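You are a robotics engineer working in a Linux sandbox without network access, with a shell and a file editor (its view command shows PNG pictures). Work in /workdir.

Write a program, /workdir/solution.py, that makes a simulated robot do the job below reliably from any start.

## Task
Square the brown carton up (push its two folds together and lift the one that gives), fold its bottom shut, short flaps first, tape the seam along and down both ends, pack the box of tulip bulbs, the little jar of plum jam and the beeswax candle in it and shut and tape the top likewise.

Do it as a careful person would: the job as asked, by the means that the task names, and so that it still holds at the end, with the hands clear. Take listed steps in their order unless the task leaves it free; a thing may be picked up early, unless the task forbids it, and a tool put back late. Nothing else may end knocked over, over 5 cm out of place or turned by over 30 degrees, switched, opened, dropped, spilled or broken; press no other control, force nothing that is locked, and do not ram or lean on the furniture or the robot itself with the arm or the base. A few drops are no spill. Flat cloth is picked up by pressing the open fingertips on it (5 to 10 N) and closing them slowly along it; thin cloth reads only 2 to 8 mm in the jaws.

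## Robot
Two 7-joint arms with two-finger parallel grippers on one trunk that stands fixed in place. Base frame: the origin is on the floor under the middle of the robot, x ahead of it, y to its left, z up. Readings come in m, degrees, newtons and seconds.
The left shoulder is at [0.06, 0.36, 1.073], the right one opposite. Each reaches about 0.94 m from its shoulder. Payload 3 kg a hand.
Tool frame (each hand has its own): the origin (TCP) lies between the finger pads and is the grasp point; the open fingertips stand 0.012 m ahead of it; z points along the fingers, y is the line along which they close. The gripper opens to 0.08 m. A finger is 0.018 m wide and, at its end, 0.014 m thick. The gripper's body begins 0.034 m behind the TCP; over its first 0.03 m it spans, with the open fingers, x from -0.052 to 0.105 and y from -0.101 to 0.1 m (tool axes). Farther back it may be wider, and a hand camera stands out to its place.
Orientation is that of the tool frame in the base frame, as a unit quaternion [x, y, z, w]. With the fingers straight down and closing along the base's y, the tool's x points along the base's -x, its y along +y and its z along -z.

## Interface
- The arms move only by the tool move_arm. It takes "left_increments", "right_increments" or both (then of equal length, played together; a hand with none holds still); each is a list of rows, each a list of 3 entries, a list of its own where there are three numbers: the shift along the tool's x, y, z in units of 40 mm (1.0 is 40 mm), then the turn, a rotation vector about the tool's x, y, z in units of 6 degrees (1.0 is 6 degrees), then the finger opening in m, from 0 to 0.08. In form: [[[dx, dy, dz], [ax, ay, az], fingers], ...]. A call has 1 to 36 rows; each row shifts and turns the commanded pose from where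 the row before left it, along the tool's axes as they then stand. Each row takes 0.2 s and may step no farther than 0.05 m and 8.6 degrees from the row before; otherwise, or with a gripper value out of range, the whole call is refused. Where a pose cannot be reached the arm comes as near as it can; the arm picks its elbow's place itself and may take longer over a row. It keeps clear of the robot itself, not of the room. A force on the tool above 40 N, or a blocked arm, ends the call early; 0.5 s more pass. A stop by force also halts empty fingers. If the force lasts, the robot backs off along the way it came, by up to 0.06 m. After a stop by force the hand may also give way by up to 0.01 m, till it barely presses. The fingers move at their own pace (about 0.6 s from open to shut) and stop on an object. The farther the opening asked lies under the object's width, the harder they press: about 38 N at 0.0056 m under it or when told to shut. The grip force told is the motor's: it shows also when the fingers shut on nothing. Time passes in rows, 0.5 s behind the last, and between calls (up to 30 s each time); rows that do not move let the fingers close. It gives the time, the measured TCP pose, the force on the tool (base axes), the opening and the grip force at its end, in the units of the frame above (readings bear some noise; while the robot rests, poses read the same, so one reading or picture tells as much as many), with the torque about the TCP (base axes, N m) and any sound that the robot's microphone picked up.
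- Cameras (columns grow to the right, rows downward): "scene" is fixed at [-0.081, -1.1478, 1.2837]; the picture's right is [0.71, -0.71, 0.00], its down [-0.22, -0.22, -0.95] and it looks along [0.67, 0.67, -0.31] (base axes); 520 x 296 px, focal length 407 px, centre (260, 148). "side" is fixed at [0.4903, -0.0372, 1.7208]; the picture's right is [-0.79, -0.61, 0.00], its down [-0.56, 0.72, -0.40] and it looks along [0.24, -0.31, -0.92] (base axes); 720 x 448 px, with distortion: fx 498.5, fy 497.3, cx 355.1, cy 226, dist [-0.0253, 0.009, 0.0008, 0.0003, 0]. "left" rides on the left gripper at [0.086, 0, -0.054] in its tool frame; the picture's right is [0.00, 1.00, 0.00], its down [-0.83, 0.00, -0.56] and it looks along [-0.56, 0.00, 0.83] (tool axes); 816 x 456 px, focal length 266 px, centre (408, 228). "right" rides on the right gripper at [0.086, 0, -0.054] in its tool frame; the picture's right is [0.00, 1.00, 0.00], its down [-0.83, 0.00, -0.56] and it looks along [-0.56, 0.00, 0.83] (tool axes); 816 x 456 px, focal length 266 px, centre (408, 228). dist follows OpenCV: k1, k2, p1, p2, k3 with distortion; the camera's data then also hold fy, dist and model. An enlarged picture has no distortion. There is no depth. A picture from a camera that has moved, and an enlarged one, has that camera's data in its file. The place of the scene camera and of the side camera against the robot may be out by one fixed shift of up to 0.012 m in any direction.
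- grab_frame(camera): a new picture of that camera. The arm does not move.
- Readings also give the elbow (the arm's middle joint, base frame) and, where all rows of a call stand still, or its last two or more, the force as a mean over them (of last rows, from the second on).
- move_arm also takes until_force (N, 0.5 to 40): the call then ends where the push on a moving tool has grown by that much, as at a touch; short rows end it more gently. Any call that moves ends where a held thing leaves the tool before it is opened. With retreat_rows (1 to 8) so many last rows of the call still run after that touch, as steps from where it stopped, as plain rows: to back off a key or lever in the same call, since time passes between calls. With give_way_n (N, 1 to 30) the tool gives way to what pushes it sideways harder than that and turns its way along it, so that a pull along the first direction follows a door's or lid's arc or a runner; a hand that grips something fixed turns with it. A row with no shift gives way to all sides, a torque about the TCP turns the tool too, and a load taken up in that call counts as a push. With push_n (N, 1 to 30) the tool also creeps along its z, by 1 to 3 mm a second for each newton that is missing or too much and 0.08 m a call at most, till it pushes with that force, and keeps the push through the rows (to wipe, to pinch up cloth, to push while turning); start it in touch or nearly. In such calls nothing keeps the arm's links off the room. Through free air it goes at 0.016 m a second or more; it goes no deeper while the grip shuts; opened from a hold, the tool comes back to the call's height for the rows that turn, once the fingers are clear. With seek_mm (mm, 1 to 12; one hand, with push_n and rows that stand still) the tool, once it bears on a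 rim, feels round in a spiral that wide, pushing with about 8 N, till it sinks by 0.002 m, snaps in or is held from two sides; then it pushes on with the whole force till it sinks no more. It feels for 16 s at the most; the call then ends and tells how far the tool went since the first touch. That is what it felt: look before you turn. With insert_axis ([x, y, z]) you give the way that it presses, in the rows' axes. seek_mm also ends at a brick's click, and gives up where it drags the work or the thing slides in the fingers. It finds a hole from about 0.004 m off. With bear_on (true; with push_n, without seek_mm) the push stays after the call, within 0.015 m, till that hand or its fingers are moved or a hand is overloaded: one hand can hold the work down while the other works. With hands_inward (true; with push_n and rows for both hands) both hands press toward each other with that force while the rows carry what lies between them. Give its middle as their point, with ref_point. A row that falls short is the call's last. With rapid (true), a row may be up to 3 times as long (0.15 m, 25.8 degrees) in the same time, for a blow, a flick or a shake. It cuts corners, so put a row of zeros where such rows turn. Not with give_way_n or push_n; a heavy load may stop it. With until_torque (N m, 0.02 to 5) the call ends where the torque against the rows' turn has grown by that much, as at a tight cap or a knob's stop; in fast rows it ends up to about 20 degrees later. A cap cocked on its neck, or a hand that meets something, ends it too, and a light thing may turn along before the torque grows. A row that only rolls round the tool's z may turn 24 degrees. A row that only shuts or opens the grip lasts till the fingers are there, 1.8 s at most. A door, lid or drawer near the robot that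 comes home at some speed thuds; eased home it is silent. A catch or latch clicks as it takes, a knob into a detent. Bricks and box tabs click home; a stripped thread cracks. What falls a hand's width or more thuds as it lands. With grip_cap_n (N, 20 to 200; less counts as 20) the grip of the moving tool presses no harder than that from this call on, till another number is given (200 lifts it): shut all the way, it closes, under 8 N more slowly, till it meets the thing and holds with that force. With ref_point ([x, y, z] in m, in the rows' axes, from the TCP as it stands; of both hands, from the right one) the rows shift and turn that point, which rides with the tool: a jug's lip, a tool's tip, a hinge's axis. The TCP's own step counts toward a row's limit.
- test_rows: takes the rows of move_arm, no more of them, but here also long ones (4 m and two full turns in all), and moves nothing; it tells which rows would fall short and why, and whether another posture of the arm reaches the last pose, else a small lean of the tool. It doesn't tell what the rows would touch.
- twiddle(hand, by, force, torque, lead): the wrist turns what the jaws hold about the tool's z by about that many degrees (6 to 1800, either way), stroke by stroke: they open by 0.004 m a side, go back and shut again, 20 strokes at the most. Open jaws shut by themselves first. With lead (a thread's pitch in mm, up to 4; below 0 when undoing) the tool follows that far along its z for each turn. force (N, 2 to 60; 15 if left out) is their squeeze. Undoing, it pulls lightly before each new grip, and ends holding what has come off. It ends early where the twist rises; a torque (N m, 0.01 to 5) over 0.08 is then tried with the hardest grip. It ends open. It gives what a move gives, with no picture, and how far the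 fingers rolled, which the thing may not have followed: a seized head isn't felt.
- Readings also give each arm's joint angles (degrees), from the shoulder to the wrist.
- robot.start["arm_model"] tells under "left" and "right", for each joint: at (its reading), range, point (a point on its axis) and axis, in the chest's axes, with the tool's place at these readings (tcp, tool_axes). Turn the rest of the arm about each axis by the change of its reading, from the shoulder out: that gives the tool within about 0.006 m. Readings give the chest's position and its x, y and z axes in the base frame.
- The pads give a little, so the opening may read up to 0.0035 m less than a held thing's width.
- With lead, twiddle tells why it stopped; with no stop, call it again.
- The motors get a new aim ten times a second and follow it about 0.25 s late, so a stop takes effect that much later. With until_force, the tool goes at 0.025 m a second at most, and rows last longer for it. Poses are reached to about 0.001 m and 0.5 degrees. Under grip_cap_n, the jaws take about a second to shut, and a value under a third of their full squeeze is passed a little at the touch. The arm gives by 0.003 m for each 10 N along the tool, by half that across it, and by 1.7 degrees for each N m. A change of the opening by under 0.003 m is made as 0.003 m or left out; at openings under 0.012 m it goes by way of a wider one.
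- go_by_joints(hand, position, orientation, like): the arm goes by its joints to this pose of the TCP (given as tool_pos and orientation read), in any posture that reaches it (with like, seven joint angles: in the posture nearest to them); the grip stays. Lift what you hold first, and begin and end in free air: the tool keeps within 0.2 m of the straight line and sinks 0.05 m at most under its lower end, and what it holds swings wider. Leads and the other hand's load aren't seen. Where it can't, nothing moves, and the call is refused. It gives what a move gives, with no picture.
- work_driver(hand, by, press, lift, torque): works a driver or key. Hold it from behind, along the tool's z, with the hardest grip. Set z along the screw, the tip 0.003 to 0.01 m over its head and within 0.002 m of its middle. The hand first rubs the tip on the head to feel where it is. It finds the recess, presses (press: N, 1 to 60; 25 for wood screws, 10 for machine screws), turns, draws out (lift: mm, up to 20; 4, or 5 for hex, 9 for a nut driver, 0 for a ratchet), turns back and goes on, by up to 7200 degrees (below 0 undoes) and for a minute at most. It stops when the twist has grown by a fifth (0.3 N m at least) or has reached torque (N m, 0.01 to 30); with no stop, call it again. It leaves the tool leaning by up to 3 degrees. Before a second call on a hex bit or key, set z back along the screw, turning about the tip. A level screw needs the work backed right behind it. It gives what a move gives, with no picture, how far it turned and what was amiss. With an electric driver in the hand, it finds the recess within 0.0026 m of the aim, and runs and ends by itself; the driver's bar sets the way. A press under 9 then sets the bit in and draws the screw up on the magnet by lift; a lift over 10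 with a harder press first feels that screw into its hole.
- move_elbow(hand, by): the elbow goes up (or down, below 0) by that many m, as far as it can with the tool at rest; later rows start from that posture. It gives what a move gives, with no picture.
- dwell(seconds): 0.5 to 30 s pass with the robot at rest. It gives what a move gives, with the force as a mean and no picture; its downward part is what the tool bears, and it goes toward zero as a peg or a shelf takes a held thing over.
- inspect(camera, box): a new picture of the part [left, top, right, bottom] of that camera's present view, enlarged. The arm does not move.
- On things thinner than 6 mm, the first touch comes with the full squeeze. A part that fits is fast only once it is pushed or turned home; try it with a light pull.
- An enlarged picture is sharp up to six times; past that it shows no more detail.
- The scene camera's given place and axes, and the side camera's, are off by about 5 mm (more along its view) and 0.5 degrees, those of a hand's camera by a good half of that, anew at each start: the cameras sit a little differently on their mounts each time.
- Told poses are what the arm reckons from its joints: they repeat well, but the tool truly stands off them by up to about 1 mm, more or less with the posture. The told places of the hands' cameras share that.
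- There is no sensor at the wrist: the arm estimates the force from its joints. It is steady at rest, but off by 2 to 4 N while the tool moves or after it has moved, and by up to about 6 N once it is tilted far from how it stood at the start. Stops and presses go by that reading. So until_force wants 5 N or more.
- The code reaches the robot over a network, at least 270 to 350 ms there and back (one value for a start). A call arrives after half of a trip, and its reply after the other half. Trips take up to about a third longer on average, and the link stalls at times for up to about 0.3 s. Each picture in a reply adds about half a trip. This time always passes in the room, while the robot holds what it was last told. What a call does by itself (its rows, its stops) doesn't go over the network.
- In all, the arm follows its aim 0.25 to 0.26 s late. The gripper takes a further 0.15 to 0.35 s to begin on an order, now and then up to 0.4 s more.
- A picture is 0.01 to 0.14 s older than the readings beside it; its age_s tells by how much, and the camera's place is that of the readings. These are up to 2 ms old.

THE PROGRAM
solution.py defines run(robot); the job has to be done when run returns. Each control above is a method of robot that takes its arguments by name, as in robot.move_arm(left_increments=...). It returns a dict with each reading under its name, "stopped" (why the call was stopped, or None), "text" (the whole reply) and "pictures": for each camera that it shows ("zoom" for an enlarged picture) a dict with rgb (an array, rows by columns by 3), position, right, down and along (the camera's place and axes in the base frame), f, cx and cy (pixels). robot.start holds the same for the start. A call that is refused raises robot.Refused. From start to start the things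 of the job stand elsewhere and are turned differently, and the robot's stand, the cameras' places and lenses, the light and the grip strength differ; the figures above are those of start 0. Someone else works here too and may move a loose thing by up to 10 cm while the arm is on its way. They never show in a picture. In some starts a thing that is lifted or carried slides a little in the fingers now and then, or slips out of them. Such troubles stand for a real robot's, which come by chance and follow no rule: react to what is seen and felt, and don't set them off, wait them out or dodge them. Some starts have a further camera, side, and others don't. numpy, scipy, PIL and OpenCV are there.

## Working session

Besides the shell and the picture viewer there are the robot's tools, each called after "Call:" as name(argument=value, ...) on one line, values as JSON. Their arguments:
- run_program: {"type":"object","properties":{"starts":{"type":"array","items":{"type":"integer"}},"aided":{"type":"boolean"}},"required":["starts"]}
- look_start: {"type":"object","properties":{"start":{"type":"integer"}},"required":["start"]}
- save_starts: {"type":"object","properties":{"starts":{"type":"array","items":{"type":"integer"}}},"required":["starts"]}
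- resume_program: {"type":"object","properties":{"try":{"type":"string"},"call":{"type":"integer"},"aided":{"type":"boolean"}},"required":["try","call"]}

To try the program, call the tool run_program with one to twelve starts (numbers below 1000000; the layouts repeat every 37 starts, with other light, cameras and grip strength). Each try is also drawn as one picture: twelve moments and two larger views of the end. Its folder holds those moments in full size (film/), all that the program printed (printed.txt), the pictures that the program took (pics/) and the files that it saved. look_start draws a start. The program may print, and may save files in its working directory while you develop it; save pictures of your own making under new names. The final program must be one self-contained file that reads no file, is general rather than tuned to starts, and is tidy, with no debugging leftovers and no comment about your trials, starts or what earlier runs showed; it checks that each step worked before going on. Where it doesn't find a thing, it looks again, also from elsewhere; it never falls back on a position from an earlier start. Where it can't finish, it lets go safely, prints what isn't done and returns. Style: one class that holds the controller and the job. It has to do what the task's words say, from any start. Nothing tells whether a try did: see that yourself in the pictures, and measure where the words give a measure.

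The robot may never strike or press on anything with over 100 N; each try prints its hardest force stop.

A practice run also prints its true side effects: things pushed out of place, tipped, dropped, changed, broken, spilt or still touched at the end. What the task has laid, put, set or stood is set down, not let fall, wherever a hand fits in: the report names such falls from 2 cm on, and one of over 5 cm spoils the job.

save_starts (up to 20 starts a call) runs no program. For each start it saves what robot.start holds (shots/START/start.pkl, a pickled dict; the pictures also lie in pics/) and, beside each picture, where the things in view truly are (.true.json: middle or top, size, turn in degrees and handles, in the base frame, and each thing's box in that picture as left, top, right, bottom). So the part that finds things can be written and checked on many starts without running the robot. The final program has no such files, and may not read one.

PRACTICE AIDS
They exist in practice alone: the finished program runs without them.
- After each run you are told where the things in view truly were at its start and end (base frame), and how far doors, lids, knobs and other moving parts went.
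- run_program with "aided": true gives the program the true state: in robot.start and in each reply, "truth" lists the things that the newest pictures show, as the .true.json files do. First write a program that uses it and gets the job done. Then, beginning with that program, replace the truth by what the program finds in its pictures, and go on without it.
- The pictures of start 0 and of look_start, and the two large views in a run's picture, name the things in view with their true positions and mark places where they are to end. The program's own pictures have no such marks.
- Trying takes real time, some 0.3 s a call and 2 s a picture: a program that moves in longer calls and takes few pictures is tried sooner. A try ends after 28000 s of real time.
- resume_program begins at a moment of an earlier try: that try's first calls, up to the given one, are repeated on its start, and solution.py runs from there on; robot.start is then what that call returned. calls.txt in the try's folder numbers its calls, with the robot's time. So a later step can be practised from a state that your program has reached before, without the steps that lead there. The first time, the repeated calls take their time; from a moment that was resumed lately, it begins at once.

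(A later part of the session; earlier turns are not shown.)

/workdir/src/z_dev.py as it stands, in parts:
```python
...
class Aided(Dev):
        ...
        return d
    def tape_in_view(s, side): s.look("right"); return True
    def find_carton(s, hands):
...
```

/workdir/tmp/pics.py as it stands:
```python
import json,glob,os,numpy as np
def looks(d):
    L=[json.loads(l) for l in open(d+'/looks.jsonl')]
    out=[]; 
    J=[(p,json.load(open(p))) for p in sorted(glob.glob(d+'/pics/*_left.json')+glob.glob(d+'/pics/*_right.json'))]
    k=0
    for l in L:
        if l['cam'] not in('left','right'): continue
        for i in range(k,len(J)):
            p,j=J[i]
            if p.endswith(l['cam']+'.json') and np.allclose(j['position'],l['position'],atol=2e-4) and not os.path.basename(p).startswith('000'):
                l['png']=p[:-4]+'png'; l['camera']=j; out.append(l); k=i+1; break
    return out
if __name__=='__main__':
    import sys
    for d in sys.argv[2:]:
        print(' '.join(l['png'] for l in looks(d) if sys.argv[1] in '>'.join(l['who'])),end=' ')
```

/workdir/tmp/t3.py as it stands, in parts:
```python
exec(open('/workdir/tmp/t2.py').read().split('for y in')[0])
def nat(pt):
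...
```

Call:
run_program(starts=[5,8,10,11], aided=true)

```text
start 5: the program ran to its end; ended at 889 s after 410 calls; force stops 0; side effects: none; picture: runs/078_start5/film.png
truly, at the start (base frame, m): brown carton middle [0.691, -0.281, 0.772], turned -98.0 degrees; box of tulip bulbs middle [0.613, -0.105, 0.791], turned -45.0 degrees; brown carton inside top [0.649, -0.275, 0.843], turned -98.0 degrees; little jar of plum jam middle [0.685, -0.587, 0.804], turned -74.0 degrees; beeswax candle middle [0.753, -0.065, 0.797], turned -94.0 degrees; brown carton back bottom flap middle [0.589, -0.408, 0.781], turned to 0.0 degrees (shut 90.0, open 0.0); brown carton front bottom flap middle [0.608, -0.269, 0.772], turned to 0.0 degrees (shut 90.0, open 0.0); brown carton left bottom flap middle [0.616, -0.24, 0.778], turned to 0.0 degrees (shut 90.0, open 0.0); brown carton back wall middle [0.672, -0.419, 0.781], turned to 178.0 degrees (shut 90.0, open 0.0); brown carton left wall middle [0.695, -0.251, 0.778], turned to 2.0 degrees (shut 90.0, open 0.0); brown carton left top flap middle [0.774, -0.262, 0.778], turned to 0.0 degrees (shut 90.0, open 0.0); brown carton front top flap middle [0.774, -0.292, 0.772], turned to 0.0 degrees (shut 90.0, open 0.0); brown carton back top flap middle [0.755, -0.431, 0.781], turned to 0.0 degrees (shut 90.0, open 0.0); checked napkin middle [0.969, 0.016, 0.807], its own corners [[1.05, -0.079, 0.783], [0.895, 0.055, 0.775], [1.008, 0.097, 0.775], [1.03, 0.073, 0.775]], 23% lying open
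truly, at the end (base frame, m): brown carton middle [0.618, -0.199, 0.82], turned 164.0 degrees; box of tulip bulbs middle [0.68, -0.138, 0.798], turned -77.0 degrees; brown carton inside top [0.638, -0.13, 0.778], turned 164.0 degrees; little jar of plum jam middle [0.588, -0.082, 0.811], turned 113.0 degrees; beeswax candle middle [0.586, -0.146, 0.804], turned 158.0 degrees; brown carton front top flap middle [0.628, -0.164, 0.868], turned to 90.2 degrees (shut 90.0, open 0.0); brown carton left top flap middle [0.698, -0.149, 0.864], turned to 89.9 degrees (shut 90.0, open 0.0); teal tape gun middle [0.714, -0.728, 0.799], turned 2.0 degrees; brown carton right top flap middle [0.572, -0.109, 0.864], turned to 89.9 degrees (shut 90.0, open 0.0)
truly, parts that move: brown carton back bottom flap turns from 90 (shut) to 0 (open) degrees: 0 at the start, -3.4 to 90.3 on the way, 90 at the end; brown carton front bottom flap turns from 90 (shut) to 0 (open) degrees: 0 at the start, 0 to 90.5 on the way, 90 at the end; brown carton left bottom flap turns from 90 (shut) to 0 (open) degrees: 0 at the start, 0 to 129 on the way, 89.7 at the end; brown carton back wall turns from 90 (shut) to 0 (open) degrees: 178 at the start, 45 to 178 on the way, 92.7 at the end; brown carton left wall turns from 90 (shut) to 0 (open) degrees: 2 at the start, 2 to 135 on the way, 87.3 at the end; brown carton left top flap turns from 90 (shut) to 0 (open) degrees: 0 at the start, -112.3 to 103.4 on the way, 89.9 at the end; brown carton front top flap turns from 90 (shut) to 0 (open) degrees: 0 at the start, -114.5 to 90.4 on the way, 90.2 at the end; brown carton back top flap turns from 90 (shut) to 0 (open) degrees: 0 at the start, -111.1 to 90.3 on the way, 90.2 at the end

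start 8: the program ran to its end; ended at 1002 s after 447 calls; force stops 1, the hardest at 40 N; side effects: none; picture: runs/078_start8/film.png
truly, at the start (base frame, m): brown carton middle [0.735, -0.203, 0.772], turned -94.0 degrees; box of tulip bulbs middle [0.595, 0.016, 0.791], turned -40.0 degrees; brown carton inside top [0.693, -0.2, 0.843], turned -94.0 degrees; little jar of plum jam middle [0.69, -0.545, 0.804], turned -90.0 degrees; beeswax candle middle [0.73, -0.05, 0.797], turned -90.0 degrees; brown carton back bottom flap middle [0.642, -0.337, 0.781], turned to 0.0 degrees (shut 90.0, open 0.0); brown carton right bottom flap middle [0.644, -0.367, 0.774], turned to -0.0 degrees (shut 90.0, open 0.0); brown carton front bottom flap middle [0.651, -0.197, 0.772], turned to 0.0 degrees (shut 90.0, open 0.0); brown carton back wall middle [0.726, -0.342, 0.781], turned to 178.0 degrees (shut 90.0, open 0.0); brown carton left bottom flap middle [0.657, -0.167, 0.778], turned to 0.0 degrees (shut 90.0, open 0.0); arm rest board middle [0.635, -0.475, 0.66], turned 180.0 degrees; brown carton left wall middle [0.737, -0.173, 0.778], turned to 2.0 degrees (shut 90.0, open 0.0); brown carton back top flap middle [0.809, -0.348, 0.781], turned to 0.0 degrees (shut 90.0, open 0.0)
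truly, at the end (base frame, m): brown carton middle [0.625, -0.2, 0.82], turned 166.0 degrees; box of tulip bulbs middle [0.687, -0.138, 0.798], turned 105.0 degrees; brown carton inside top [0.643, -0.13, 0.778], turned 166.0 degrees; little jar of plum jam middle [0.59, -0.084, 0.811], turned 81.0 degrees; beeswax candle middle [0.592, -0.147, 0.804], turned 162.0 degrees; brown carton front top flap middle [0.634, -0.165, 0.868], turned to 90.2 degrees (shut 90.0, open 0.0); teal tape gun middle [0.732, -0.675, 0.799], turned 0.0 degrees; brown carton right top flap middle [0.575, -0.112, 0.864], turned to 89.9 degrees (shut 90.0, open 0.0); brown carton left top flap middle [0.703, -0.146, 0.864], turned to 89.9 degrees (shut 90.0, open 0.0)
truly, parts that move: brown carton back bottom flap turns from 90 (shut) to 0 (open) degrees: 0 at the start, -2.6 to 90.3 on the way, 90 at the end; brown carton right bottom flap turns from 90 (shut) to 0 (open) degrees: -0 at the start, -0 to 131.3 on the way, 89.7 at the end; brown carton front bottom flap turns from 90 (shut) to 0 (open) degrees: 0 at the start, -0.2 to 90.4 on the way, 90 at the end; brown carton back wall turns from 90 (shut) to 0 (open) degrees: 178 at the start, 45 to 178 on the way, 92.7 at the end; brown carton left bottom flap turns from 90 (shut) to 0 (open) degrees: 0 at the start, 0 to 130.1 on the way, 89.7 at the end; brown carton left wall turns from 90 (shut) to 0 (open) degrees: 2 at the start, 2 to 135 on the way, 87.3 at the end; brown carton back top flap turns from 90 (shut) to 0 (open) degrees: 0 at the start, -111.8 to 90.3 on the way, 90.2 at the end; brown carton left top flap turns from 90 (shut) to 0 (open) degrees: 0 at the start, -108.7 to 102 on the way, 89.9 at the end
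Trying to fold the long top flaps: stopped in row 34 (right hand): the force on the tool passed its limit at 40 N (the readings are from after the stop); the commanded pose is now the measured one
Trying to tape the top: stopped in row 4 (right hand): the held thing left the tool; the commanded pose is now the measured one

start 10: the program ran to its end; ended at 866 s after 403 calls; force stops 0; side effects: none; picture: runs/078_start10/film.png
truly, at the start (base frame, m): brown carton middle [0.728, -0.247, 0.772], turned -77.0 degrees; box of tulip bulbs middle [0.627, -0.031, 0.791], turned -49.0 degrees; brown carton inside top [0.687, -0.257, 0.843], turned -77.0 degrees; little jar of plum jam middle [0.653, -0.547, 0.804], turned -86.0 degrees; beeswax candle middle [0.737, -0.074, 0.797], turned -105.0 degrees; brown carton front bottom flap middle [0.646, -0.266, 0.772], turned to 0.0 degrees (shut 90.0, open 0.0); brown carton left bottom flap middle [0.643, -0.236, 0.778], turned to 0.0 degrees (shut 90.0, open 0.0); brown carton back bottom flap middle [0.678, -0.403, 0.781], turned to 0.0 degrees (shut 90.0, open 0.0); brown carton right bottom flap middle [0.689, -0.431, 0.774], turned to -0.0 degrees (shut 90.0, open 0.0)
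truly, at the end (base frame, m): brown carton middle [0.616, -0.202, 0.82], turned 163.0 degrees; box of tulip bulbs middle [0.681, -0.143, 0.798], turned -78.0 degrees; brown carton inside top [0.637, -0.134, 0.778], turned 163.0 degrees; little jar of plum jam middle [0.589, -0.087, 0.811], turned 78.0 degrees; beeswax candle middle [0.586, -0.15, 0.804], turned -143.0 degrees; brown carton front top flap middle [0.626, -0.168, 0.868], turned to 90.2 degrees (shut 90.0, open 0.0); teal tape gun middle [0.761, -0.657, 0.799], turned -1.0 degrees; brown carton left top flap middle [0.697, -0.154, 0.864], turned to 89.9 degrees (shut 90.0, open 0.0); brown carton right top flap middle [0.571, -0.112, 0.864], turned to 89.9 degrees (shut 90.0, open 0.0)
truly, parts that move: brown carton front bottom flap turns from 90 (shut) to 0 (open) degrees: 0 at the start, 0 to 90.4 on the way, 90 at the end; brown carton left bottom flap turns from 90 (shut) to 0 (open) degrees: 0 at the start, 0 to 132.9 on the way, 89.7 at the end; brown carton back bottom flap turns from 90 (shut) to 0 (open) degrees: 0 at the start, -3 to 90.3 on the way, 90 at the end; brown carton right bottom flap turns from 90 (shut) to 0 (open) degrees: -0 at the start, -0 to 131.1 on the way, 89.7 at the end; brown carton right wall turns from 90 (shut) to 0 (open) degrees: 2 at the start, 2 to 135 on the way, 87.4 at the end; brown carton back wall turns from 90 (shut) to 0 (open) degrees: 178 at the start, 45 to 178 on the way, 92.6 at the end; brown carton left wall turns from 90 (shut) to 0 (open) degrees: 2 at the start, 2 to 135 on the way, 87.4 at the end; brown carton left top flap turns from 90 (shut) to 0 (open) degrees: 0 at the start, -109.7 to 102.6 on the way, 89.9 at the end

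start 11: the program ran to its end; ended at 884 s after 407 calls; force stops 0; side effects: none; picture: runs/078_start11/film.png
truly, at the start (base frame, m): brown carton middle [0.708, -0.273, 0.772], turned -93.0 degrees; box of tulip bulbs middle [0.635, -0.053, 0.791], turned -28.0 degrees; brown carton inside top [0.666, -0.271, 0.843], turned -93.0 degrees; little jar of plum jam middle [0.72, -0.545, 0.804], turned -97.0 degrees; beeswax candle middle [0.732, -0.015, 0.797], turned -87.0 degrees; brown carton back bottom flap middle [0.616, -0.408, 0.781], turned to 0.0 degrees (shut 90.0, open 0.0); brown carton front bottom flap middle [0.625, -0.268, 0.772], turned to 0.0 degrees (shut 90.0, open 0.0); brown carton left bottom flap middle [0.63, -0.238, 0.778], turned to 0.0 degrees (shut 90.0, open 0.0); brown carton back wall middle [0.7, -0.413, 0.781], turned to 178.0 degrees (shut 90.0, open 0.0)
truly, at the end (base frame, m): brown carton middle [0.616, -0.2, 0.82], turned 163.0 degrees; box of tulip bulbs middle [0.681, -0.14, 0.798], turned 101.0 degrees; brown carton inside top [0.637, -0.131, 0.778], turned 163.0 degrees; little jar of plum jam middle [0.59, -0.082, 0.811], turned 173.0 degrees; beeswax candle middle [0.586, -0.146, 0.804], turned 157.0 degrees; brown carton front top flap middle [0.627, -0.166, 0.868], turned to 90.2 degrees (shut 90.0, open 0.0); teal tape gun middle [0.716, -0.669, 0.799], turned -3.0 degrees; brown carton left top flap middle [0.697, -0.151, 0.864], turned to 89.9 degrees (shut 90.0, open 0.0); brown carton right top flap middle [0.572, -0.109, 0.864], turned to 89.9 degrees (shut 90.0, open 0.0)
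truly, parts that move: brown carton back bottom flap turns from 90 (shut) to 0 (open) degrees: 0 at the start, -2.9 to 90.3 on the way, 90 at the end; brown carton front bottom flap turns from 90 (shut) to 0 (open) degrees: 0 at the start, -0.5 to 90.4 on the way, 90 at the end; brown carton left bottom flap turns from 90 (shut) to 0 (open) degrees: 0 at the start, 0 to 134.8 on the way, 89.7 at the end; brown carton back wall turns from 90 (shut) to 0 (open) degrees: 178 at the start, 45 to 178 on the way, 92.7 at the end; brown carton back top flap turns from 90 (shut) to 0 (open) degrees: 0 at the start, -111 to 90.3 on the way, 90.2 at the end; brown carton left wall turns from 90 (shut) to 0 (open) degrees: 2 at the start, 2 to 135 on the way, 87.3 at the end; brown carton left top flap turns from 90 (shut) to 0 (open) degrees: 0 at the start, -109 to 101.6 on the way, 89.9 at the end; brown carton front top flap turns from 90 (shut) to 0 (open) degrees: 0 at the start, -112.3 to 90.4 on the way, 90.2 at the end
```

```bash
cd /workdir; ./fl 078 1 5; grep -c put_straight runs/078*/log.txt; cat > tmp/tails.py <<'E'
import sys; sys.path.insert(0,'/workdir/tmp')
from pics import *; import cv2
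T=[]
for d in sorted(glob.glob('/workdir/runs/%s*'%sys.argv[1])):
    for l in looks(d):
        if 'tape_in_view' in l['who']:
            im=cv2.resize(cv2.imread(l['png'])[140:400,280:540],(160,160),interpolation=cv2.INTER_AREA); cv2.putText(im,'%s %d'%(d.split('start')[1],l['n']),(2,12),0,0.45,(0,255,255),1); T.append(im)
while len(T)%8: T.append(T[0]*0)
cv2.imwrite('/workdir/tmp/m.png',np.vstack([np.hstack(T[i:i+8]) for i in range(0,len(T),8)]))
E
python3 tmp/tails.py 078
```

```text
== runs/078_start10 === end 402 G:G35
#278 t-1 find_thing>look
JUMP beeswax candle [0.79, -0.539, 0.797] -120.0 [0.801, -0.488, 0.797] -118.0 0
--
#280 t-1 find_thing>look
MOVED beeswax candle 0.052172789842982376
== runs/078_start11 === end 406 G:G26
#185 t413 lay_tape>leave_carton
#186 t416 leave_carton>by_joints GOBY [  9.  -4.   0. 116.  83.  58.  70.] [13.2, -4.0, -4.0, 115.7, 82.1, 57.2, 69.7]
== runs/078_start5 === end 409 G:G20
#20 t-1 find_thing>look
JUMP beeswax candle [0.753, -0.065, 0.797] -94.0 [0.797, -0.103, 0.797] -94.0 0
--
#22 t-1 find_thing>look
MOVED beeswax candle 0.05813776741499456
--
#394 t849 lay_tape>leave_carton
#395 t852 leave_carton>by_joints GOBY [  9.   1.   0. 118.  87.  59.  60.] [-5.8, 1.4, 14.9, 118.1, 86.2, 58.2, 60.7]
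== runs/078_start8 === end 446 G:G41
#323 t721 fold_longs>fold |R p(646 -173 886) F(-1 -1 6) g19.5 STOP row 34 (right hand): the force on the tool passed its limit at 40 N (the readin
FAILED (see printed) [19.0, 47.7, 23.0, 80.1, -15.0, 53.9, -63.4] [-28.6, 30.7, 44.1, 123.3, 11.7, 21.3, -75.0]
--
#363 t800 lay_tape>rise |R p(704 -692 1008) F(0 1 0) g0.0 STOP row 4 (right hand): the held thing left the toole HELD(31 -82 209)t0 G32 T(-0.05 -0.04 0.15)
FAILED (see printed) [20.2, 31.4, 14.2, 79.7, -7.7, 69.6, -71.8] [-51.2, 29.4, 26.4, 95.4, -5.8, 42.5, -25.8]
--
#431 t960 lay_tape>leave_carton
#432 t962 leave_carton>by_joints GOBY [  9.   0.   0. 119.  87.  58.  60.] [-23.4, 0.5, 32.8, 119.0, 86.6, 57.5, 60.5]
runs/078_start10/log.txt:0
runs/078_start11/log.txt:0
runs/078_start5/log.txt:0
runs/078_start8/log.txt:0
```

View /workdir/tmp/m.png

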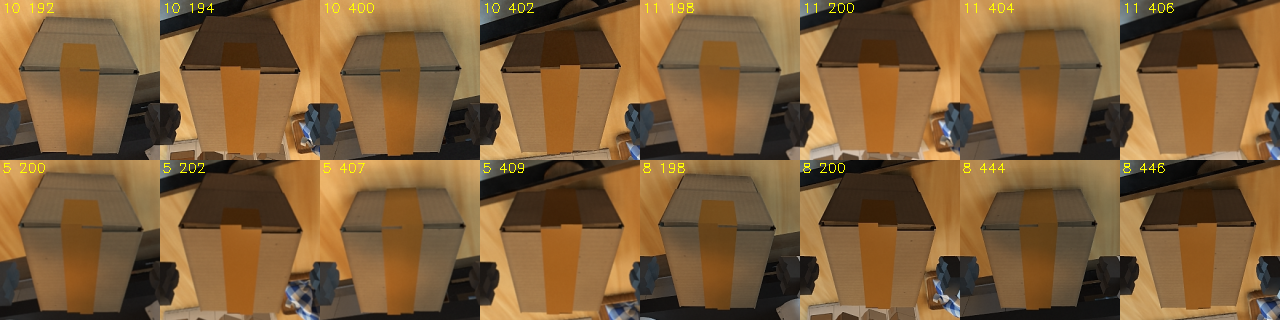

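```bash
cd /workdir && wc -l src/*.py && cat src/a_head.py src/c_vision.py src/z_dev.py && cat build.py
```

```text
  146 src/a_head.py
  196 src/b_motion.py
   17 src/c_vision.py
  644 src/d_job.py
  109 src/z_dev.py
 1112 total
"""Makes up a flat carton, packs it and tapes it shut, with two arms and their hand cameras.

A pose is (position, rotation matrix, finger opening) of a tool in the base frame.
The carton's axes are `a` along its long walls and `n` across them.
"""
import itertools
import re

import cv2
import numpy as np
from scipy.optimize import least_squares
from scipy.spatial.transform import Rotation, Slerp

HANDS = ("left", "right")
UP = np.array([0.0, 0.0, 1.0])
TABLE = 0.77
OPEN = 0.08
TIP = 0.012                         # the fingertips stand this far ahead of the TCP

# The carton: wall middles from its centre, flap length, card thickness, hinge heights.
HALF_A, HALF_N, FLAP, CARD = 0.1018, 0.0717, 0.071, 0.003
LONG_WALL, SHORT_WALL = 0.2, 0.14
RIM_BOTTOM_UP, RIM_UPRIGHT, SHORT_DROP = 0.167, 0.098, 0.004
FLOOR = 0.0075

# Places where both arms reach well.
FLAT_PLACE, FLAT_YAW = np.array([0.675, -0.19, TABLE]), -90.0
WORK_PLACE, STAND_YAW, TAPE_YAW = np.array([0.633, -0.135, TABLE]), -80.0, -18.0
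WORK_EDGE = -0.47                   # loose things wait to the right of this line

TULIPS, JAR, CANDLE, GUN = "box of tulip bulbs", "jar of plum jam", "beeswax candle", "tape gun"
# Half length, half width, corner radius and height of each loose thing.
SHAPES = {TULIPS: (0.045, 0.026, 0.0, 0.042), JAR: (0.027, 0.027, 0.027, 0.068),
          CANDLE: (0.024, 0.024, 0.024, 0.054), GUN: (0.154, 0.063, 0.02, 0.058)}
# The hand is longer than the carton, so it goes in diagonally and tilted. For each good: its
# place along a and n, the hand's heading from a, its roll and pitch, and how deep it grips.
PACKING = {TULIPS: (0.049, 0.005, -61, 17, 22, 0.016), JAR: (-0.056, 0.031, 66, 17, 15, 0.020),
           CANDLE: (-0.044, -0.030, -67, -17, 14, 0.016)}

HANDLE = 0.024                                  # the width of the gun's handle
GUN_GRIP = np.array([-0.030, -0.017, 0.03])     # on the handle next to the roll, from the middle of the gun's foot
ROLLER = np.array([-0.171, -0.033, 0.0])        # the roller's axle from that grip; x runs to the handle's end
ROLLER_RADIUS, TAIL = 0.012, 0.052              # the tape goes this far down the ends
CUTTING_LEAN = 38                               # at this lean the blade meets the tape on the near end
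GUN_PITCH = 17.5                                # pitched so, the hand's camera braces the handle against the gun's weight


def unit(v):
    return np.asarray(v, float) / np.linalg.norm(v)


def turn(axis, degrees):
    return Rotation.from_rotvec(unit(axis) * np.radians(degrees)).as_matrix()


def heading(yaw):
    return np.array([np.cos(np.radians(yaw)), np.sin(np.radians(yaw)), 0.0])


def axes(yaw):
    return heading(yaw), heading(yaw + 90)


def wrap(degrees, period=360):
    return (degrees + period / 2) % period - period / 2


def frame(z, x):
    """The rotation whose z axis is z and whose x axis lies nearest to x."""
    z = unit(z)
    x = unit(x - z * (x @ z))
    return np.column_stack([x, np.cross(z, x), z])


def leaning(toward, lean, camera):
    """Fingers down, the wrist leaning `toward` a side by `lean` degrees, the camera on side `camera`."""
    return frame(-UP * np.cos(np.radians(lean)) - toward * np.sin(np.radians(lean)), camera)


def by_tip(tip, rotation, gap):
    return tip - rotation[:, 2] * TIP, rotation, gap


def shifted(pose, by):
    return (pose[0] + by, *pose[1:])


def by_hand(left, right):
    """The list of poses of each hand that is given one pose or several."""
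    return {hand: [way] if isinstance(way[0], np.ndarray) else list(way)
            for hand, way in zip(HANDS, (left, right)) if way is not None}


def together(*pairs):
    """From pairs of poses (left, right), the way of each hand; None for a hand without poses."""
    return [None if way[0] is None else way for way in zip(*pairs)]


def apart(left, right):
    """The two poses drawn apart till both hands have room to turn, or None where they have it."""
    lack = 0.25 - (left[0][1] - right[0][1])
    return (shifted(left, heading(90) * lack / 2), shifted(right, heading(-90) * lack / 2)) if lack > 0.03 else None


def spaced(first, last, step=10):
    return np.linspace(first, last, int(np.ceil(abs(last - first) / step)) + 1)


def angle_between(first, second):
    return np.degrees(Rotation.from_matrix(first.T @ second).magnitude())


def block_distance(points, middle, yaw, shape):
    """How far the points lie outside an upright block with rounded corners."""
    half_a, half_n, radius, height = shape
    local = np.abs((points - middle) @ np.column_stack(axes(yaw))) - [half_a - radius, half_n - radius]
    sideways = np.linalg.norm(np.maximum(local, 0), axis=-1) + np.minimum(local.max(-1), 0) - radius
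    return np.maximum(sideways, points[..., 2] - TABLE - height)


def hand_underside(gap):
    """Points of the hand that could meet something below it, in the tool frame."""
    fingers = [(x, s * (gap / 2 + y), z) for x in (-0.009, 0.009) for s in (-1, 1)
               for y, z in ((0, TIP), (0.014, TIP), (0.025, -0.021))]
    body = [(x, y, -0.034) for x in (-0.02, 0.02) for y in np.linspace(-0.102, 0.102, 9)]
    fittings = [(x, y, -0.043) for x in (-0.052, 0.075, 0.103) for y in (-0.02, 0.02)]
    return np.array(fingers + body + fittings)


class CartonPacker:
    """The controller and the job. A step that fails raises RuntimeError."""

    def __init__(self, robot):
        self.robot = robot
        self.state = robot.start
        self.arms = {hand: self.arm_model(hand) for hand in HANDS}
        self.aim = {hand: (*self.pose(hand), OPEN) for hand in HANDS}
        self.held = None                # what the right hand holds
        self.hold = 0, 0.0              # at what pitch and depth
        self.homes = {}                 # where each thing was first taken from
        self.things = {}                # name: (middle of its foot, yaw)
        self.middle = self.yaw = None   # the carton's foot
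        self.wall = 2.0                 # the angle between its walls
        self.rim = None                 # height of the upper long flaps' hinges
        self.flaps = {}                 # the upper flaps' angles by outward direction; inward is positive
        self.mount = {hand: np.zeros(6) for hand in HANDS}

    # ---------------------------------------------------------------- looking

    def look(self, hand):
        return self.robot.grab_frame(camera=hand)["pictures"][hand]

    def survey(self):
        rotation = frame(-UP, heading(180))
        self.rise(0.3)
        self.travel((np.array([0.55, -0.03, TABLE + 0.33]), rotation, OPEN), (np.array([0.55, -0.52, TABLE + 0.33]), rotation, OPEN))
        self.find_all()
        self.travel(left=self.rest_pose("left"))

    def look_round(self):
        self.survey()
        if self.rim:
            self.view_carton()


# ======================= development harness =======================
import json, pickle, base64, traceback, time
class Proxy:
    def __init__(s, robot, dev): s.r = robot; s.d = dev; s.start = robot.start; s.Refused = robot.Refused
    def __getattr__(s, name):
        def call(**kw):
            r = getattr(s.r, name)(**kw); s.d.note(name, kw, r); return r
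        return call
TN = {TULIPS: "box of tulip bulbs", JAR: "little jar of plum jam", CANDLE: "beeswax candle", GUN: "teal tape gun"}
class Dev(CartonPacker):
    def __init__(s, robot):
        s.f = open("log.txt", "w"); s.pf = open("looks.jsonl", "w"); s.calls = 0; s.T = {}; s.tag = ""; s.first = 0; s.t0 = time.time()
        s.seen(robot.start)
        if SAVED:
            s.__dict__.update(pickle.loads(base64.b64decode(SAVED))); s.robot = Proxy(robot, s)
            if "left_tool_pos" in robot.start: s.state = robot.start
        else: CartonPacker.__init__(s, Proxy(robot, s))
    def out(s, *a): print(*a, file=s.f, flush=True)
    def seen(s, r):
        tr = r.get("truth") or []
        s.now = {t["name"]: t for t in (tr["things"] if isinstance(tr, dict) else tr)}; s.T.update(s.now)
    def summary(s):
        T = s.now; o = ""
        if "brown carton" in T: t = T["brown carton"]; o += "(%s) y%s t%s " % (" ".join("%.0f" % (1000 * x) for x in t["centre"]), t["yaw"], t["tilt"])
        g = lambda n: "%.0f" % T["brown carton " + n]["now"] if "brown carton " + n in T else "?"
        o += "w" + (g("left wall") if g("left wall") != "?" else g("right wall"))
        e = "top" if s.rim == RIM_UPRIGHT else "bottom"
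        return o + " " + e[0] + "[" + " ".join(g("%s %s flap" % (k, e)) for k in ("left", "right", "front", "back")) + "]"
    def note(s, name, kw, r):
        s.calls += 1; before = dict(s.T); s.seen(r)
        for k, t in s.now.items():
            if k in before and "centre" in t and k != TN.get(s.held) and "carton " not in k and (k != "brown carton" or name != "move_arm" or "swing" in [f.name for f in traceback.extract_stack()]):
                d = np.linalg.norm(np.array(t["centre"]) - before[k]["centre"])
                if d > 0.012: s.out("JUMP", k, before[k]["centre"], before[k].get("yaw"), t["centre"], t.get("yaw"), t.get("tilt"))
        who = [f.name for f in traceback.extract_stack()[:-2] if f.name not in ("call", "play", "move", "run", "work", "<lambda>", "<module>", "go", "_run_code", "_run_module_as_main", "hover")][-2:]
        f = lambda v, k, n: " ".join(("%." + str(n) + "f") % (x * k) for x in v)
        o = "#%d t%.0f %s" % (s.calls, r.get("t", -1), ">".join(who))
        if name == "move_arm":
            for h in HANDS:
                if h + "_increments" in kw: o += " |%s p(%s) F(%s) g%.1f" % (h[0].upper(), f(r[h + "_tool_pos"], 1000, 0), f(r[h + "_wrist_force"], 1, 0), 1000 * r[h + "_finger_gap"])
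            if r["stopped"]: o += " STOP " + str(r["stopped"])[11:90]
            ex = [l for l in r["text"].split("\n") if l and not l.startswith(("left_", "right_", "t:", "chest", "stopped in", "stops so far")) and "joints allow" not in l and "mean" not in l]
            if ex: o += " TXT " + " / ".join(ex)[:200]
            if s.held and TN[s.held] in s.now:
                t = s.now[TN[s.held]]; Rm = Rotation.from_quat(r["right_orientation"]).as_matrix(); P = np.array(r["right_tool_pos"])
                o += " HELD(%s)" % f(Rm.T @ (np.array(t["centre"]) - P), 1000, 0) + ("h(%s)" % f(Rm.T @ (np.array(t["handles"][0]) - P), 1000, 0) if "handles" in t else "") + "t%s G%.0f T(%s)" % (t["tilt"], r["right_gripper_force"], f(Rm.T @ r["right_torque"], 1, 2))
            if s.now: o += " >> " + s.summary()
        elif kw.get("camera"):
            h = kw.get("camera")
            print(json.dumps(dict(n=s.calls, who=who, cam=h, truth=s.now, rim=s.rim, held=s.held, flaps=s.flaps, middle=None if s.middle is None else s.middle.tolist(), yaw=s.yaw, wall=getattr(s, "wall", None),
                  things={k: [v[0].tolist(), float(v[1])] for k, v in s.things.items()}, tool=[r.get(h + "_tool_pos"), r.get(h + "_orientation"), r.get(h + "_finger_gap")],
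                  position=np.array(next(iter(r["pictures"].values()))["position"]).tolist())), file=s.pf, flush=True)
        elif name == "go_by_joints": o += " GOBY %s %s" % (np.round(kw["like"]), r[kw["hand"] + "_joint angles"])
        s.out(o)
    def play(s, path, slack, options):
        try: return CartonPacker.play(s, path, slack, options)
        finally:
            for h, poses in path.items():
                p, R = s.pose(h); e = p - poses[-1][0]; t = angle_between(R, poses[-1][1])
                if len(poses) > 1 and poses[-1] is poses[-2]: s.out("   err", h, np.round(e * 1000, 1), "%.2f deg" % t, s.state[h + "_joint angles"])
    def let_go(s):
        s.out("FAILED (see printed)", s.state["left_joint angles"], s.state["right_joint angles"]); s.robot.grab_frame(camera="scene"); CartonPacker.let_go(s)
    def go(s):
        steps = s.steps()
        for i in range(s.first, min(len(steps), LAST)):
            s.first = i
            keep = {k: v for k, v in s.__dict__.items() if k not in ("f", "pf", "robot", "t0", "now") and k not in SKIP}
            keep["state"] = {k: v for k, v in s.state.items() if k not in ("pictures", "truth", "arm_model")}
            open("stage%d.txt" % i, "w").write("%d %s" % (s.calls, base64.b64encode(pickle.dumps(keep)).decode()))
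            s.out("=== stage", i, steps[i][0], "call", s.calls, "real %.0f" % (time.time() - s.t0))
            if not s.attempt(*steps[i]): s.out("GAVE UP"); s.let_go(); return
        s.out("=== end", s.calls)
        s.travel(right=s.rest_pose("right"))
SKIP = ()
class Aided(Dev):
    def true_thing(s, name):
        t = s.T[TN[name]]; return np.array([*t["centre"][:2], TABLE]), t["yaw"]
    def true_flat(s):
        c = s.T["brown carton inside"]; s.yaw = c["yaw"]; s.middle = np.array([*c["top"][:2], TABLE]) + 0.07 * heading(s.yaw) + 0.042 * heading(s.yaw + 90)
    def find_all(s):
        for h in HANDS: s.look(h)
        s.things = {k: s.true_thing(k) for k in s.things or TN}
        if s.rim is None: s.true_flat()
    def find_thing(s, name):
        s.look("right"); old = s.things[name]; s.things[name] = s.true_thing(name); d = np.linalg.norm(old[0] - s.things[name][0])
        if name in (JAR, CANDLE): s.things[name] = (s.things[name][0], old[1])
        if name == TULIPS: s.things[name] = (s.things[name][0], old[1] + wrap(s.things[name][1] - old[1], 180))
        if d > 0.01: s.out("MOVED", name, d)
        return d
    def tape_in_view(s, side): s.look("right"); return True
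    def find_carton(s, hands):
        old = s.middle; s.true_carton(hands); d = np.linalg.norm(old - s.middle)
        if d > 0.015: s.out("MOVED carton", d)
        return d
    def true_carton(s, hands):
        for h in hands: s.look(h)
        if s.rim is None:
            s.true_flat(); s.wall = (s.now.get("brown carton left wall") or s.now["brown carton right wall"])["now"]; return
        e = "top" if s.rim == RIM_UPRIGHT else "bottom"
        F = [s.T["brown carton %s %s flap" % (k, e)] for k in ("left", "right", "front", "back")]
        P = np.array([t["pivot"] for t in F]); s.middle = np.array([*P[:, :2].mean(0), TABLE]); d = P[3] - P[2]
        ax = np.array(F[2]["axis"]); s.yaw = s.yaw + wrap(np.degrees(np.arctan2(ax[1], ax[0])) - s.yaw, 180)
        for t, p in zip(F, P):
            d = p - s.middle; s.flaps[int(round((np.degrees(np.arctan2(d[1], d[0])) - s.yaw) / 90) % 4) * 90] = t["now"]
        
def run(robot):
    (Aided if AIDED else Dev)(robot).go()
import sys,glob,argparse
p=argparse.ArgumentParser(); p.add_argument('--resume'); p.add_argument('--stage',type=int); p.add_argument('--last',type=int,default=99); p.add_argument('--see',action='store_true'); p.add_argument('--final',action='store_true')
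a=p.parse_args()
src=''.join(open(f).read() for f in sorted(glob.glob('src/[a-y]_*.py')) if not (a.final and 'y_' in f))
if not a.final:
    saved=''
    if a.resume:
        d=glob.glob('runs/%s*'%a.resume)[0]; n,saved=open('%s/stage%d.txt'%(d,a.stage)).read().split(); print('resume',d.split('/')[1],'call',n)
    src+='\nSAVED=%r\nLAST=%d\nAIDED=%r\n'%(saved,a.last,not a.see)+open('src/z_dev.py').read()
open('solution.py','w').write(src); compile(src,'solution.py','exec')
```

```bash
cd /workdir && cat src/b_motion.py
```

```text
    # ---------------------------------------------------------------- arms

    def arm_model(self, hand):
        model, chest = self.state["arm_model"][hand], np.array(self.state["chest position"])
        ends = np.radians(model["range"]).T
        ends[0, 3] = np.radians(22)     # the robot does not stretch its elbow any further
        return {"at": np.radians(model["at"]), "range": ends,
                "point": np.array(model["point"]) + chest, "axis": np.array([unit(x) for x in model["axis"]]),
                "tcp": np.array(model["tcp"]) + chest,
                "tool": Rotation.from_matrix(np.array(model["tool_axes"]).T).as_matrix()}

    def pose(self, hand):
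        return (np.array(self.state[hand + "_tool_pos"], float),
                Rotation.from_quat(self.state[hand + "_orientation"]).as_matrix())

    def force(self, hand):
        return np.array(self.state[hand + "_wrist_force"], float)

    def gap(self, hand):
        return self.state[hand + "_finger_gap"]

    def joints(self, hand):
        return np.radians(self.state[hand + "_joint angles"])

    def forward(self, hand, joints):
        """The tool's position and rotation at these joint angles, and the Jacobian."""
        arm = self.arms[hand]
        turns = Rotation.from_rotvec(arm["axis"] * (joints - arm["at"])[:, None]).as_matrix()
        rotation, shift = np.eye(3), np.zeros(3)
        points, directions = np.zeros((7, 3)), np.zeros((7, 3))
        for i in range(7):
            points[i], directions[i] = rotation @ arm["point"][i] + shift, rotation @ arm["axis"][i]
            shift = shift + rotation @ (arm["point"][i] - turns[i] @ arm["point"][i])
            rotation = rotation @ turns[i]
        tcp = rotation @ arm["tcp"] + shift
        return tcp, rotation @ arm["tool"], np.vstack([np.cross(directions, tcp - points).T, 0.3 * directions.T])

    def solve(self, hand, pose, joints, rounds=40):
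        """Joint angles for the pose, away from the joints' ends, and how strained they are."""
        low, high = self.arms[hand]["range"]
        for left in range(rounds, 0, -1):
            position, rotation, jacobian = self.forward(hand, joints)
            error = np.r_[pose[0] - position, 0.3 * Rotation.from_matrix(pose[1] @ rotation.T).as_rotvec()]
            inverse = jacobian.T @ np.linalg.inv(jacobian @ jacobian.T + 2e-4 * np.eye(6))
            change = inverse @ error
            if left > 8:
                pull = -0.6 * ((2 * joints - low - high) / (high - low)) ** 5
                pull[2] -= 0.08 * joints[2]
                change += pull - inverse @ (jacobian @ pull)
            joints = np.clip(joints + change * min(1, 0.3 / (np.abs(change).max() + 1e-9)), low, high)
        strain = np.sum(((2 * joints - low - high) / (high - low)) ** 6) + 0.1 * abs(joints[2]) + 0.3 * (joints[5] < 0)
        return joints, strain + 1000 * np.linalg.norm(error)

    def posture(self, hand, pose, then=(), forearm=(0, 80, -80)):
        """The least strained posture for the pose, from which the poses `then` can be followed."""
        reach = pose[0] - self.arms[hand]["point"][0]
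        swing = np.degrees(np.arctan2(reach[1], reach[0])) * self.arms[hand]["axis"][0, 2]
        options = []
        for twist, roll in itertools.product(forearm, (-45, 60, -150)):
            first, strain = self.solve(hand, pose, np.radians([swing, 30, 0, 100, twist, 60, roll]))
            joints = first
            for later in then if strain < 3 else ():
                joints, later_strain = self.solve(hand, later, joints, 20)
                strain = max(strain, later_strain)
            options.append((strain, first))
        return min(options, key=lambda option: option[0])

    @staticmethod
    def rows_between(start, end, step, spin):
        return max(np.linalg.norm(end[0] - start[0]) / step, angle_between(start[1], end[1]) / spin)

    def move(self, left=None, right=None, step=0.04, spin=8.0, settle=0, slack=0.004, **options):
        """Straight moves through a pose or a list of poses for each hand, the hands in step.

        A row goes `step` m and `spin` degrees at most, and a stretched arm may fall short by `slack`.
        Returns whether it ended at an asked-for touch.
        """
        given = by_hand(left, right)
        length = max(map(len, given.values()))
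        ways = {hand: [self.aim[hand]] + way + way[-1:] * (length - len(way)) for hand, way in given.items()}
        path = {hand: [] for hand in ways}
        for i in range(length):
            count = max(1, int(np.ceil(max(self.rows_between(*way[i:i + 2], step, spin) for way in ways.values()) - 1e-6)))
            for hand, way in ways.items():
                (start, rotation, _), (end, final, gap) = way[i:i + 2]
                twist = Rotation.from_matrix(rotation.T @ final).as_rotvec()
                path[hand] += [(start + (end - start) * part, rotation @ Rotation.from_rotvec(twist * part).as_matrix(), gap)
                               for part in np.arange(1, count + 1) / count]
        return self.play({hand: poses + poses[-1:] * settle for hand, poses in path.items()}, slack, options)

    def rows(self, hand, poses):
        return [[(before[1].T @ (after[0] - before[0]) / 0.04).tolist(),
                 (np.degrees(Rotation.from_matrix(before[1].T @ after[1]).as_rotvec()) / 6).tolist(), float(after[2])]
                for before, after in zip([self.aim[hand]] + poses, poses)]

    def in_reach(self, hand, poses):
        return "fall short" not in self.robot.test_rows(**{hand + "_increments": self.rows(hand, poses)})["text"]

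    def play(self, path, slack, options):
        total = len(next(iter(path.values())))
        for first in range(0, total, 36):
            rows = {hand + "_increments": self.rows(hand, poses[first:first + 36]) for hand, poses in path.items()}
            self.state = self.robot.move_arm(**rows, **options)
            text, stop = self.state["text"], self.state["stopped"]
            self.aim.update({hand: poses[first:first + 36][-1] for hand, poses in path.items()})
            if stop:
                self.take_stock(HANDS)
                if "as was asked" in stop:
                    return True
                if "left the tool" in stop and self.held is None:
                    done = first + int(re.search(r"row (\d+)", stop).group(1)) - 1
                    return self.move(**{hand: poses[min(done, total - 1):] for hand, poses in path.items()}, **options)
                raise RuntimeError(stop)
            if "out of reach" in text:
                short = max(np.linalg.norm(self.pose(hand)[0] - self.aim[hand][0]) for hand in path)
                self.take_stock([hand for hand in path if hand + " hand out of reach" in text])
                if short > slack:
                    raise RuntimeError("a pose was out of reach")
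        return False

    def take_stock(self, hands):
        """Counts further moves from where the hands really are."""
        self.aim.update({hand: (*self.pose(hand), self.aim[hand][2]) for hand in hands})

    def hover(self, left=None, right=None, step=0.03, **options):
        """A move that ends at rest in free air, where the aim is set right; a load bends the wrist, though."""
        self.move(left, right, step, settle=1, **options)
        for hand in by_hand(left, right):
            position, rotation = self.pose(hand)
            self.aim[hand] = position, self.aim[hand][1] if hand == "right" and self.held else rotation, self.aim[hand][2]

    def travel(self, left=None, right=None, pace=1.0):
        """A move through free air; two hands keep far enough apart to turn.

        Of a list of poses it goes to the first, in a posture that suits the others as well.
        """
        ways = by_hand(left, right)
        start = len(ways) == 2 and apart(self.aim["left"], self.aim["right"])
        end = len(ways) == 2 and apart(ways["left"][0], ways["right"][0])
        if start:
            self.move(*start, slack=0.05)
        if end:
            self.swing({hand: [pose] + ways[hand] for hand, pose in zip(HANDS, end)}, pace)
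            self.hover(ways["left"][0], ways["right"][0], slack=0.03)
        else:
            self.swing(ways, pace)

    def swing(self, ways, pace):
        """Goes along the joints, so that the wrists wind the right way round."""
        parts, curves, postures, count = np.linspace(0, 1, 25), {}, {}, 2
        for hand, (goal, *then) in ways.items():
            start, end = self.joints(hand), self.posture(hand, goal, then)[1]
            positions, rotations, _ = map(np.array, zip(*[self.forward(hand, start + (end - start) * part) for part in parts]))
            for pose, index, share in ((self.aim[hand], 0, 1 - parts), (goal, -1, parts)):
                positions += np.outer(share, pose[0] - positions[index])
                twist = Rotation.from_matrix(pose[1] @ rotations[index].T).as_rotvec()
                rotations = Rotation.from_rotvec(np.outer(share, twist)).as_matrix() @ rotations
            positions[:, 2] = np.maximum(positions[:, 2], np.linspace(positions[0, 2], positions[-1, 2], 25))
            poses = list(zip(positions, rotations))
            rows = max(self.rows_between(*pair, 0.05 * pace, 8.5 * pace) for pair in zip(poses, poses[1:]))
            count = max(count, int(np.ceil(25 * rows)))
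            curves[hand], postures[hand] = (positions, Slerp(parts, Rotation.from_matrix(rotations)), goal[2]), end
        times = np.linspace(0, 1, count + 1)[1:]
        try:
            self.hover(step=0.05, spin=8.59, slack=0.03, **{
                hand: [(np.array([np.interp(t, parts, column) for column in positions.T]), slerp(t).as_matrix(), gap) for t in times]
                for hand, (positions, slerp, gap) in curves.items()})
        except RuntimeError:
            if self.state["stopped"]:
                raise
            for hand, way in ways.items():
                self.by_joints(hand, way[0], postures[hand])

    def by_joints(self, hand, pose, joints):
        """The robot's own way to a pose and a posture."""
        self.state = self.robot.go_by_joints(hand=hand, position=pose[0].tolist(), like=np.degrees(joints).tolist(),
                                             orientation=Rotation.from_matrix(pose[1]).as_quat().tolist())
        self.take_stock([hand])
        if self.state["stopped"]:
            raise RuntimeError(self.state["stopped"])

    def grip(self, hand, gap, **options):
        self.move(**{hand: (*self.aim[hand][:2], gap)}, **options)

    def rise(self, height, hands=HANDS):
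        """Lifts the hands straight up till their TCPs are at least this high over the table."""
        lifts = {hand: TABLE + height - self.aim[hand][0][2] for hand in hands}
        ways = {hand: shifted(self.aim[hand], UP * lift) for hand, lift in lifts.items() if lift > 0.005}
        if ways:
            self.move(**ways, slack=0.1)

    @staticmethod
    def rest_pose(hand):
        position = {"left": [0.45, 0.30, TABLE + 0.33], "right": [0.53, -0.48, TABLE + 0.33]}[hand]
        return np.array(position), frame(-UP, heading(180)), OPEN
```

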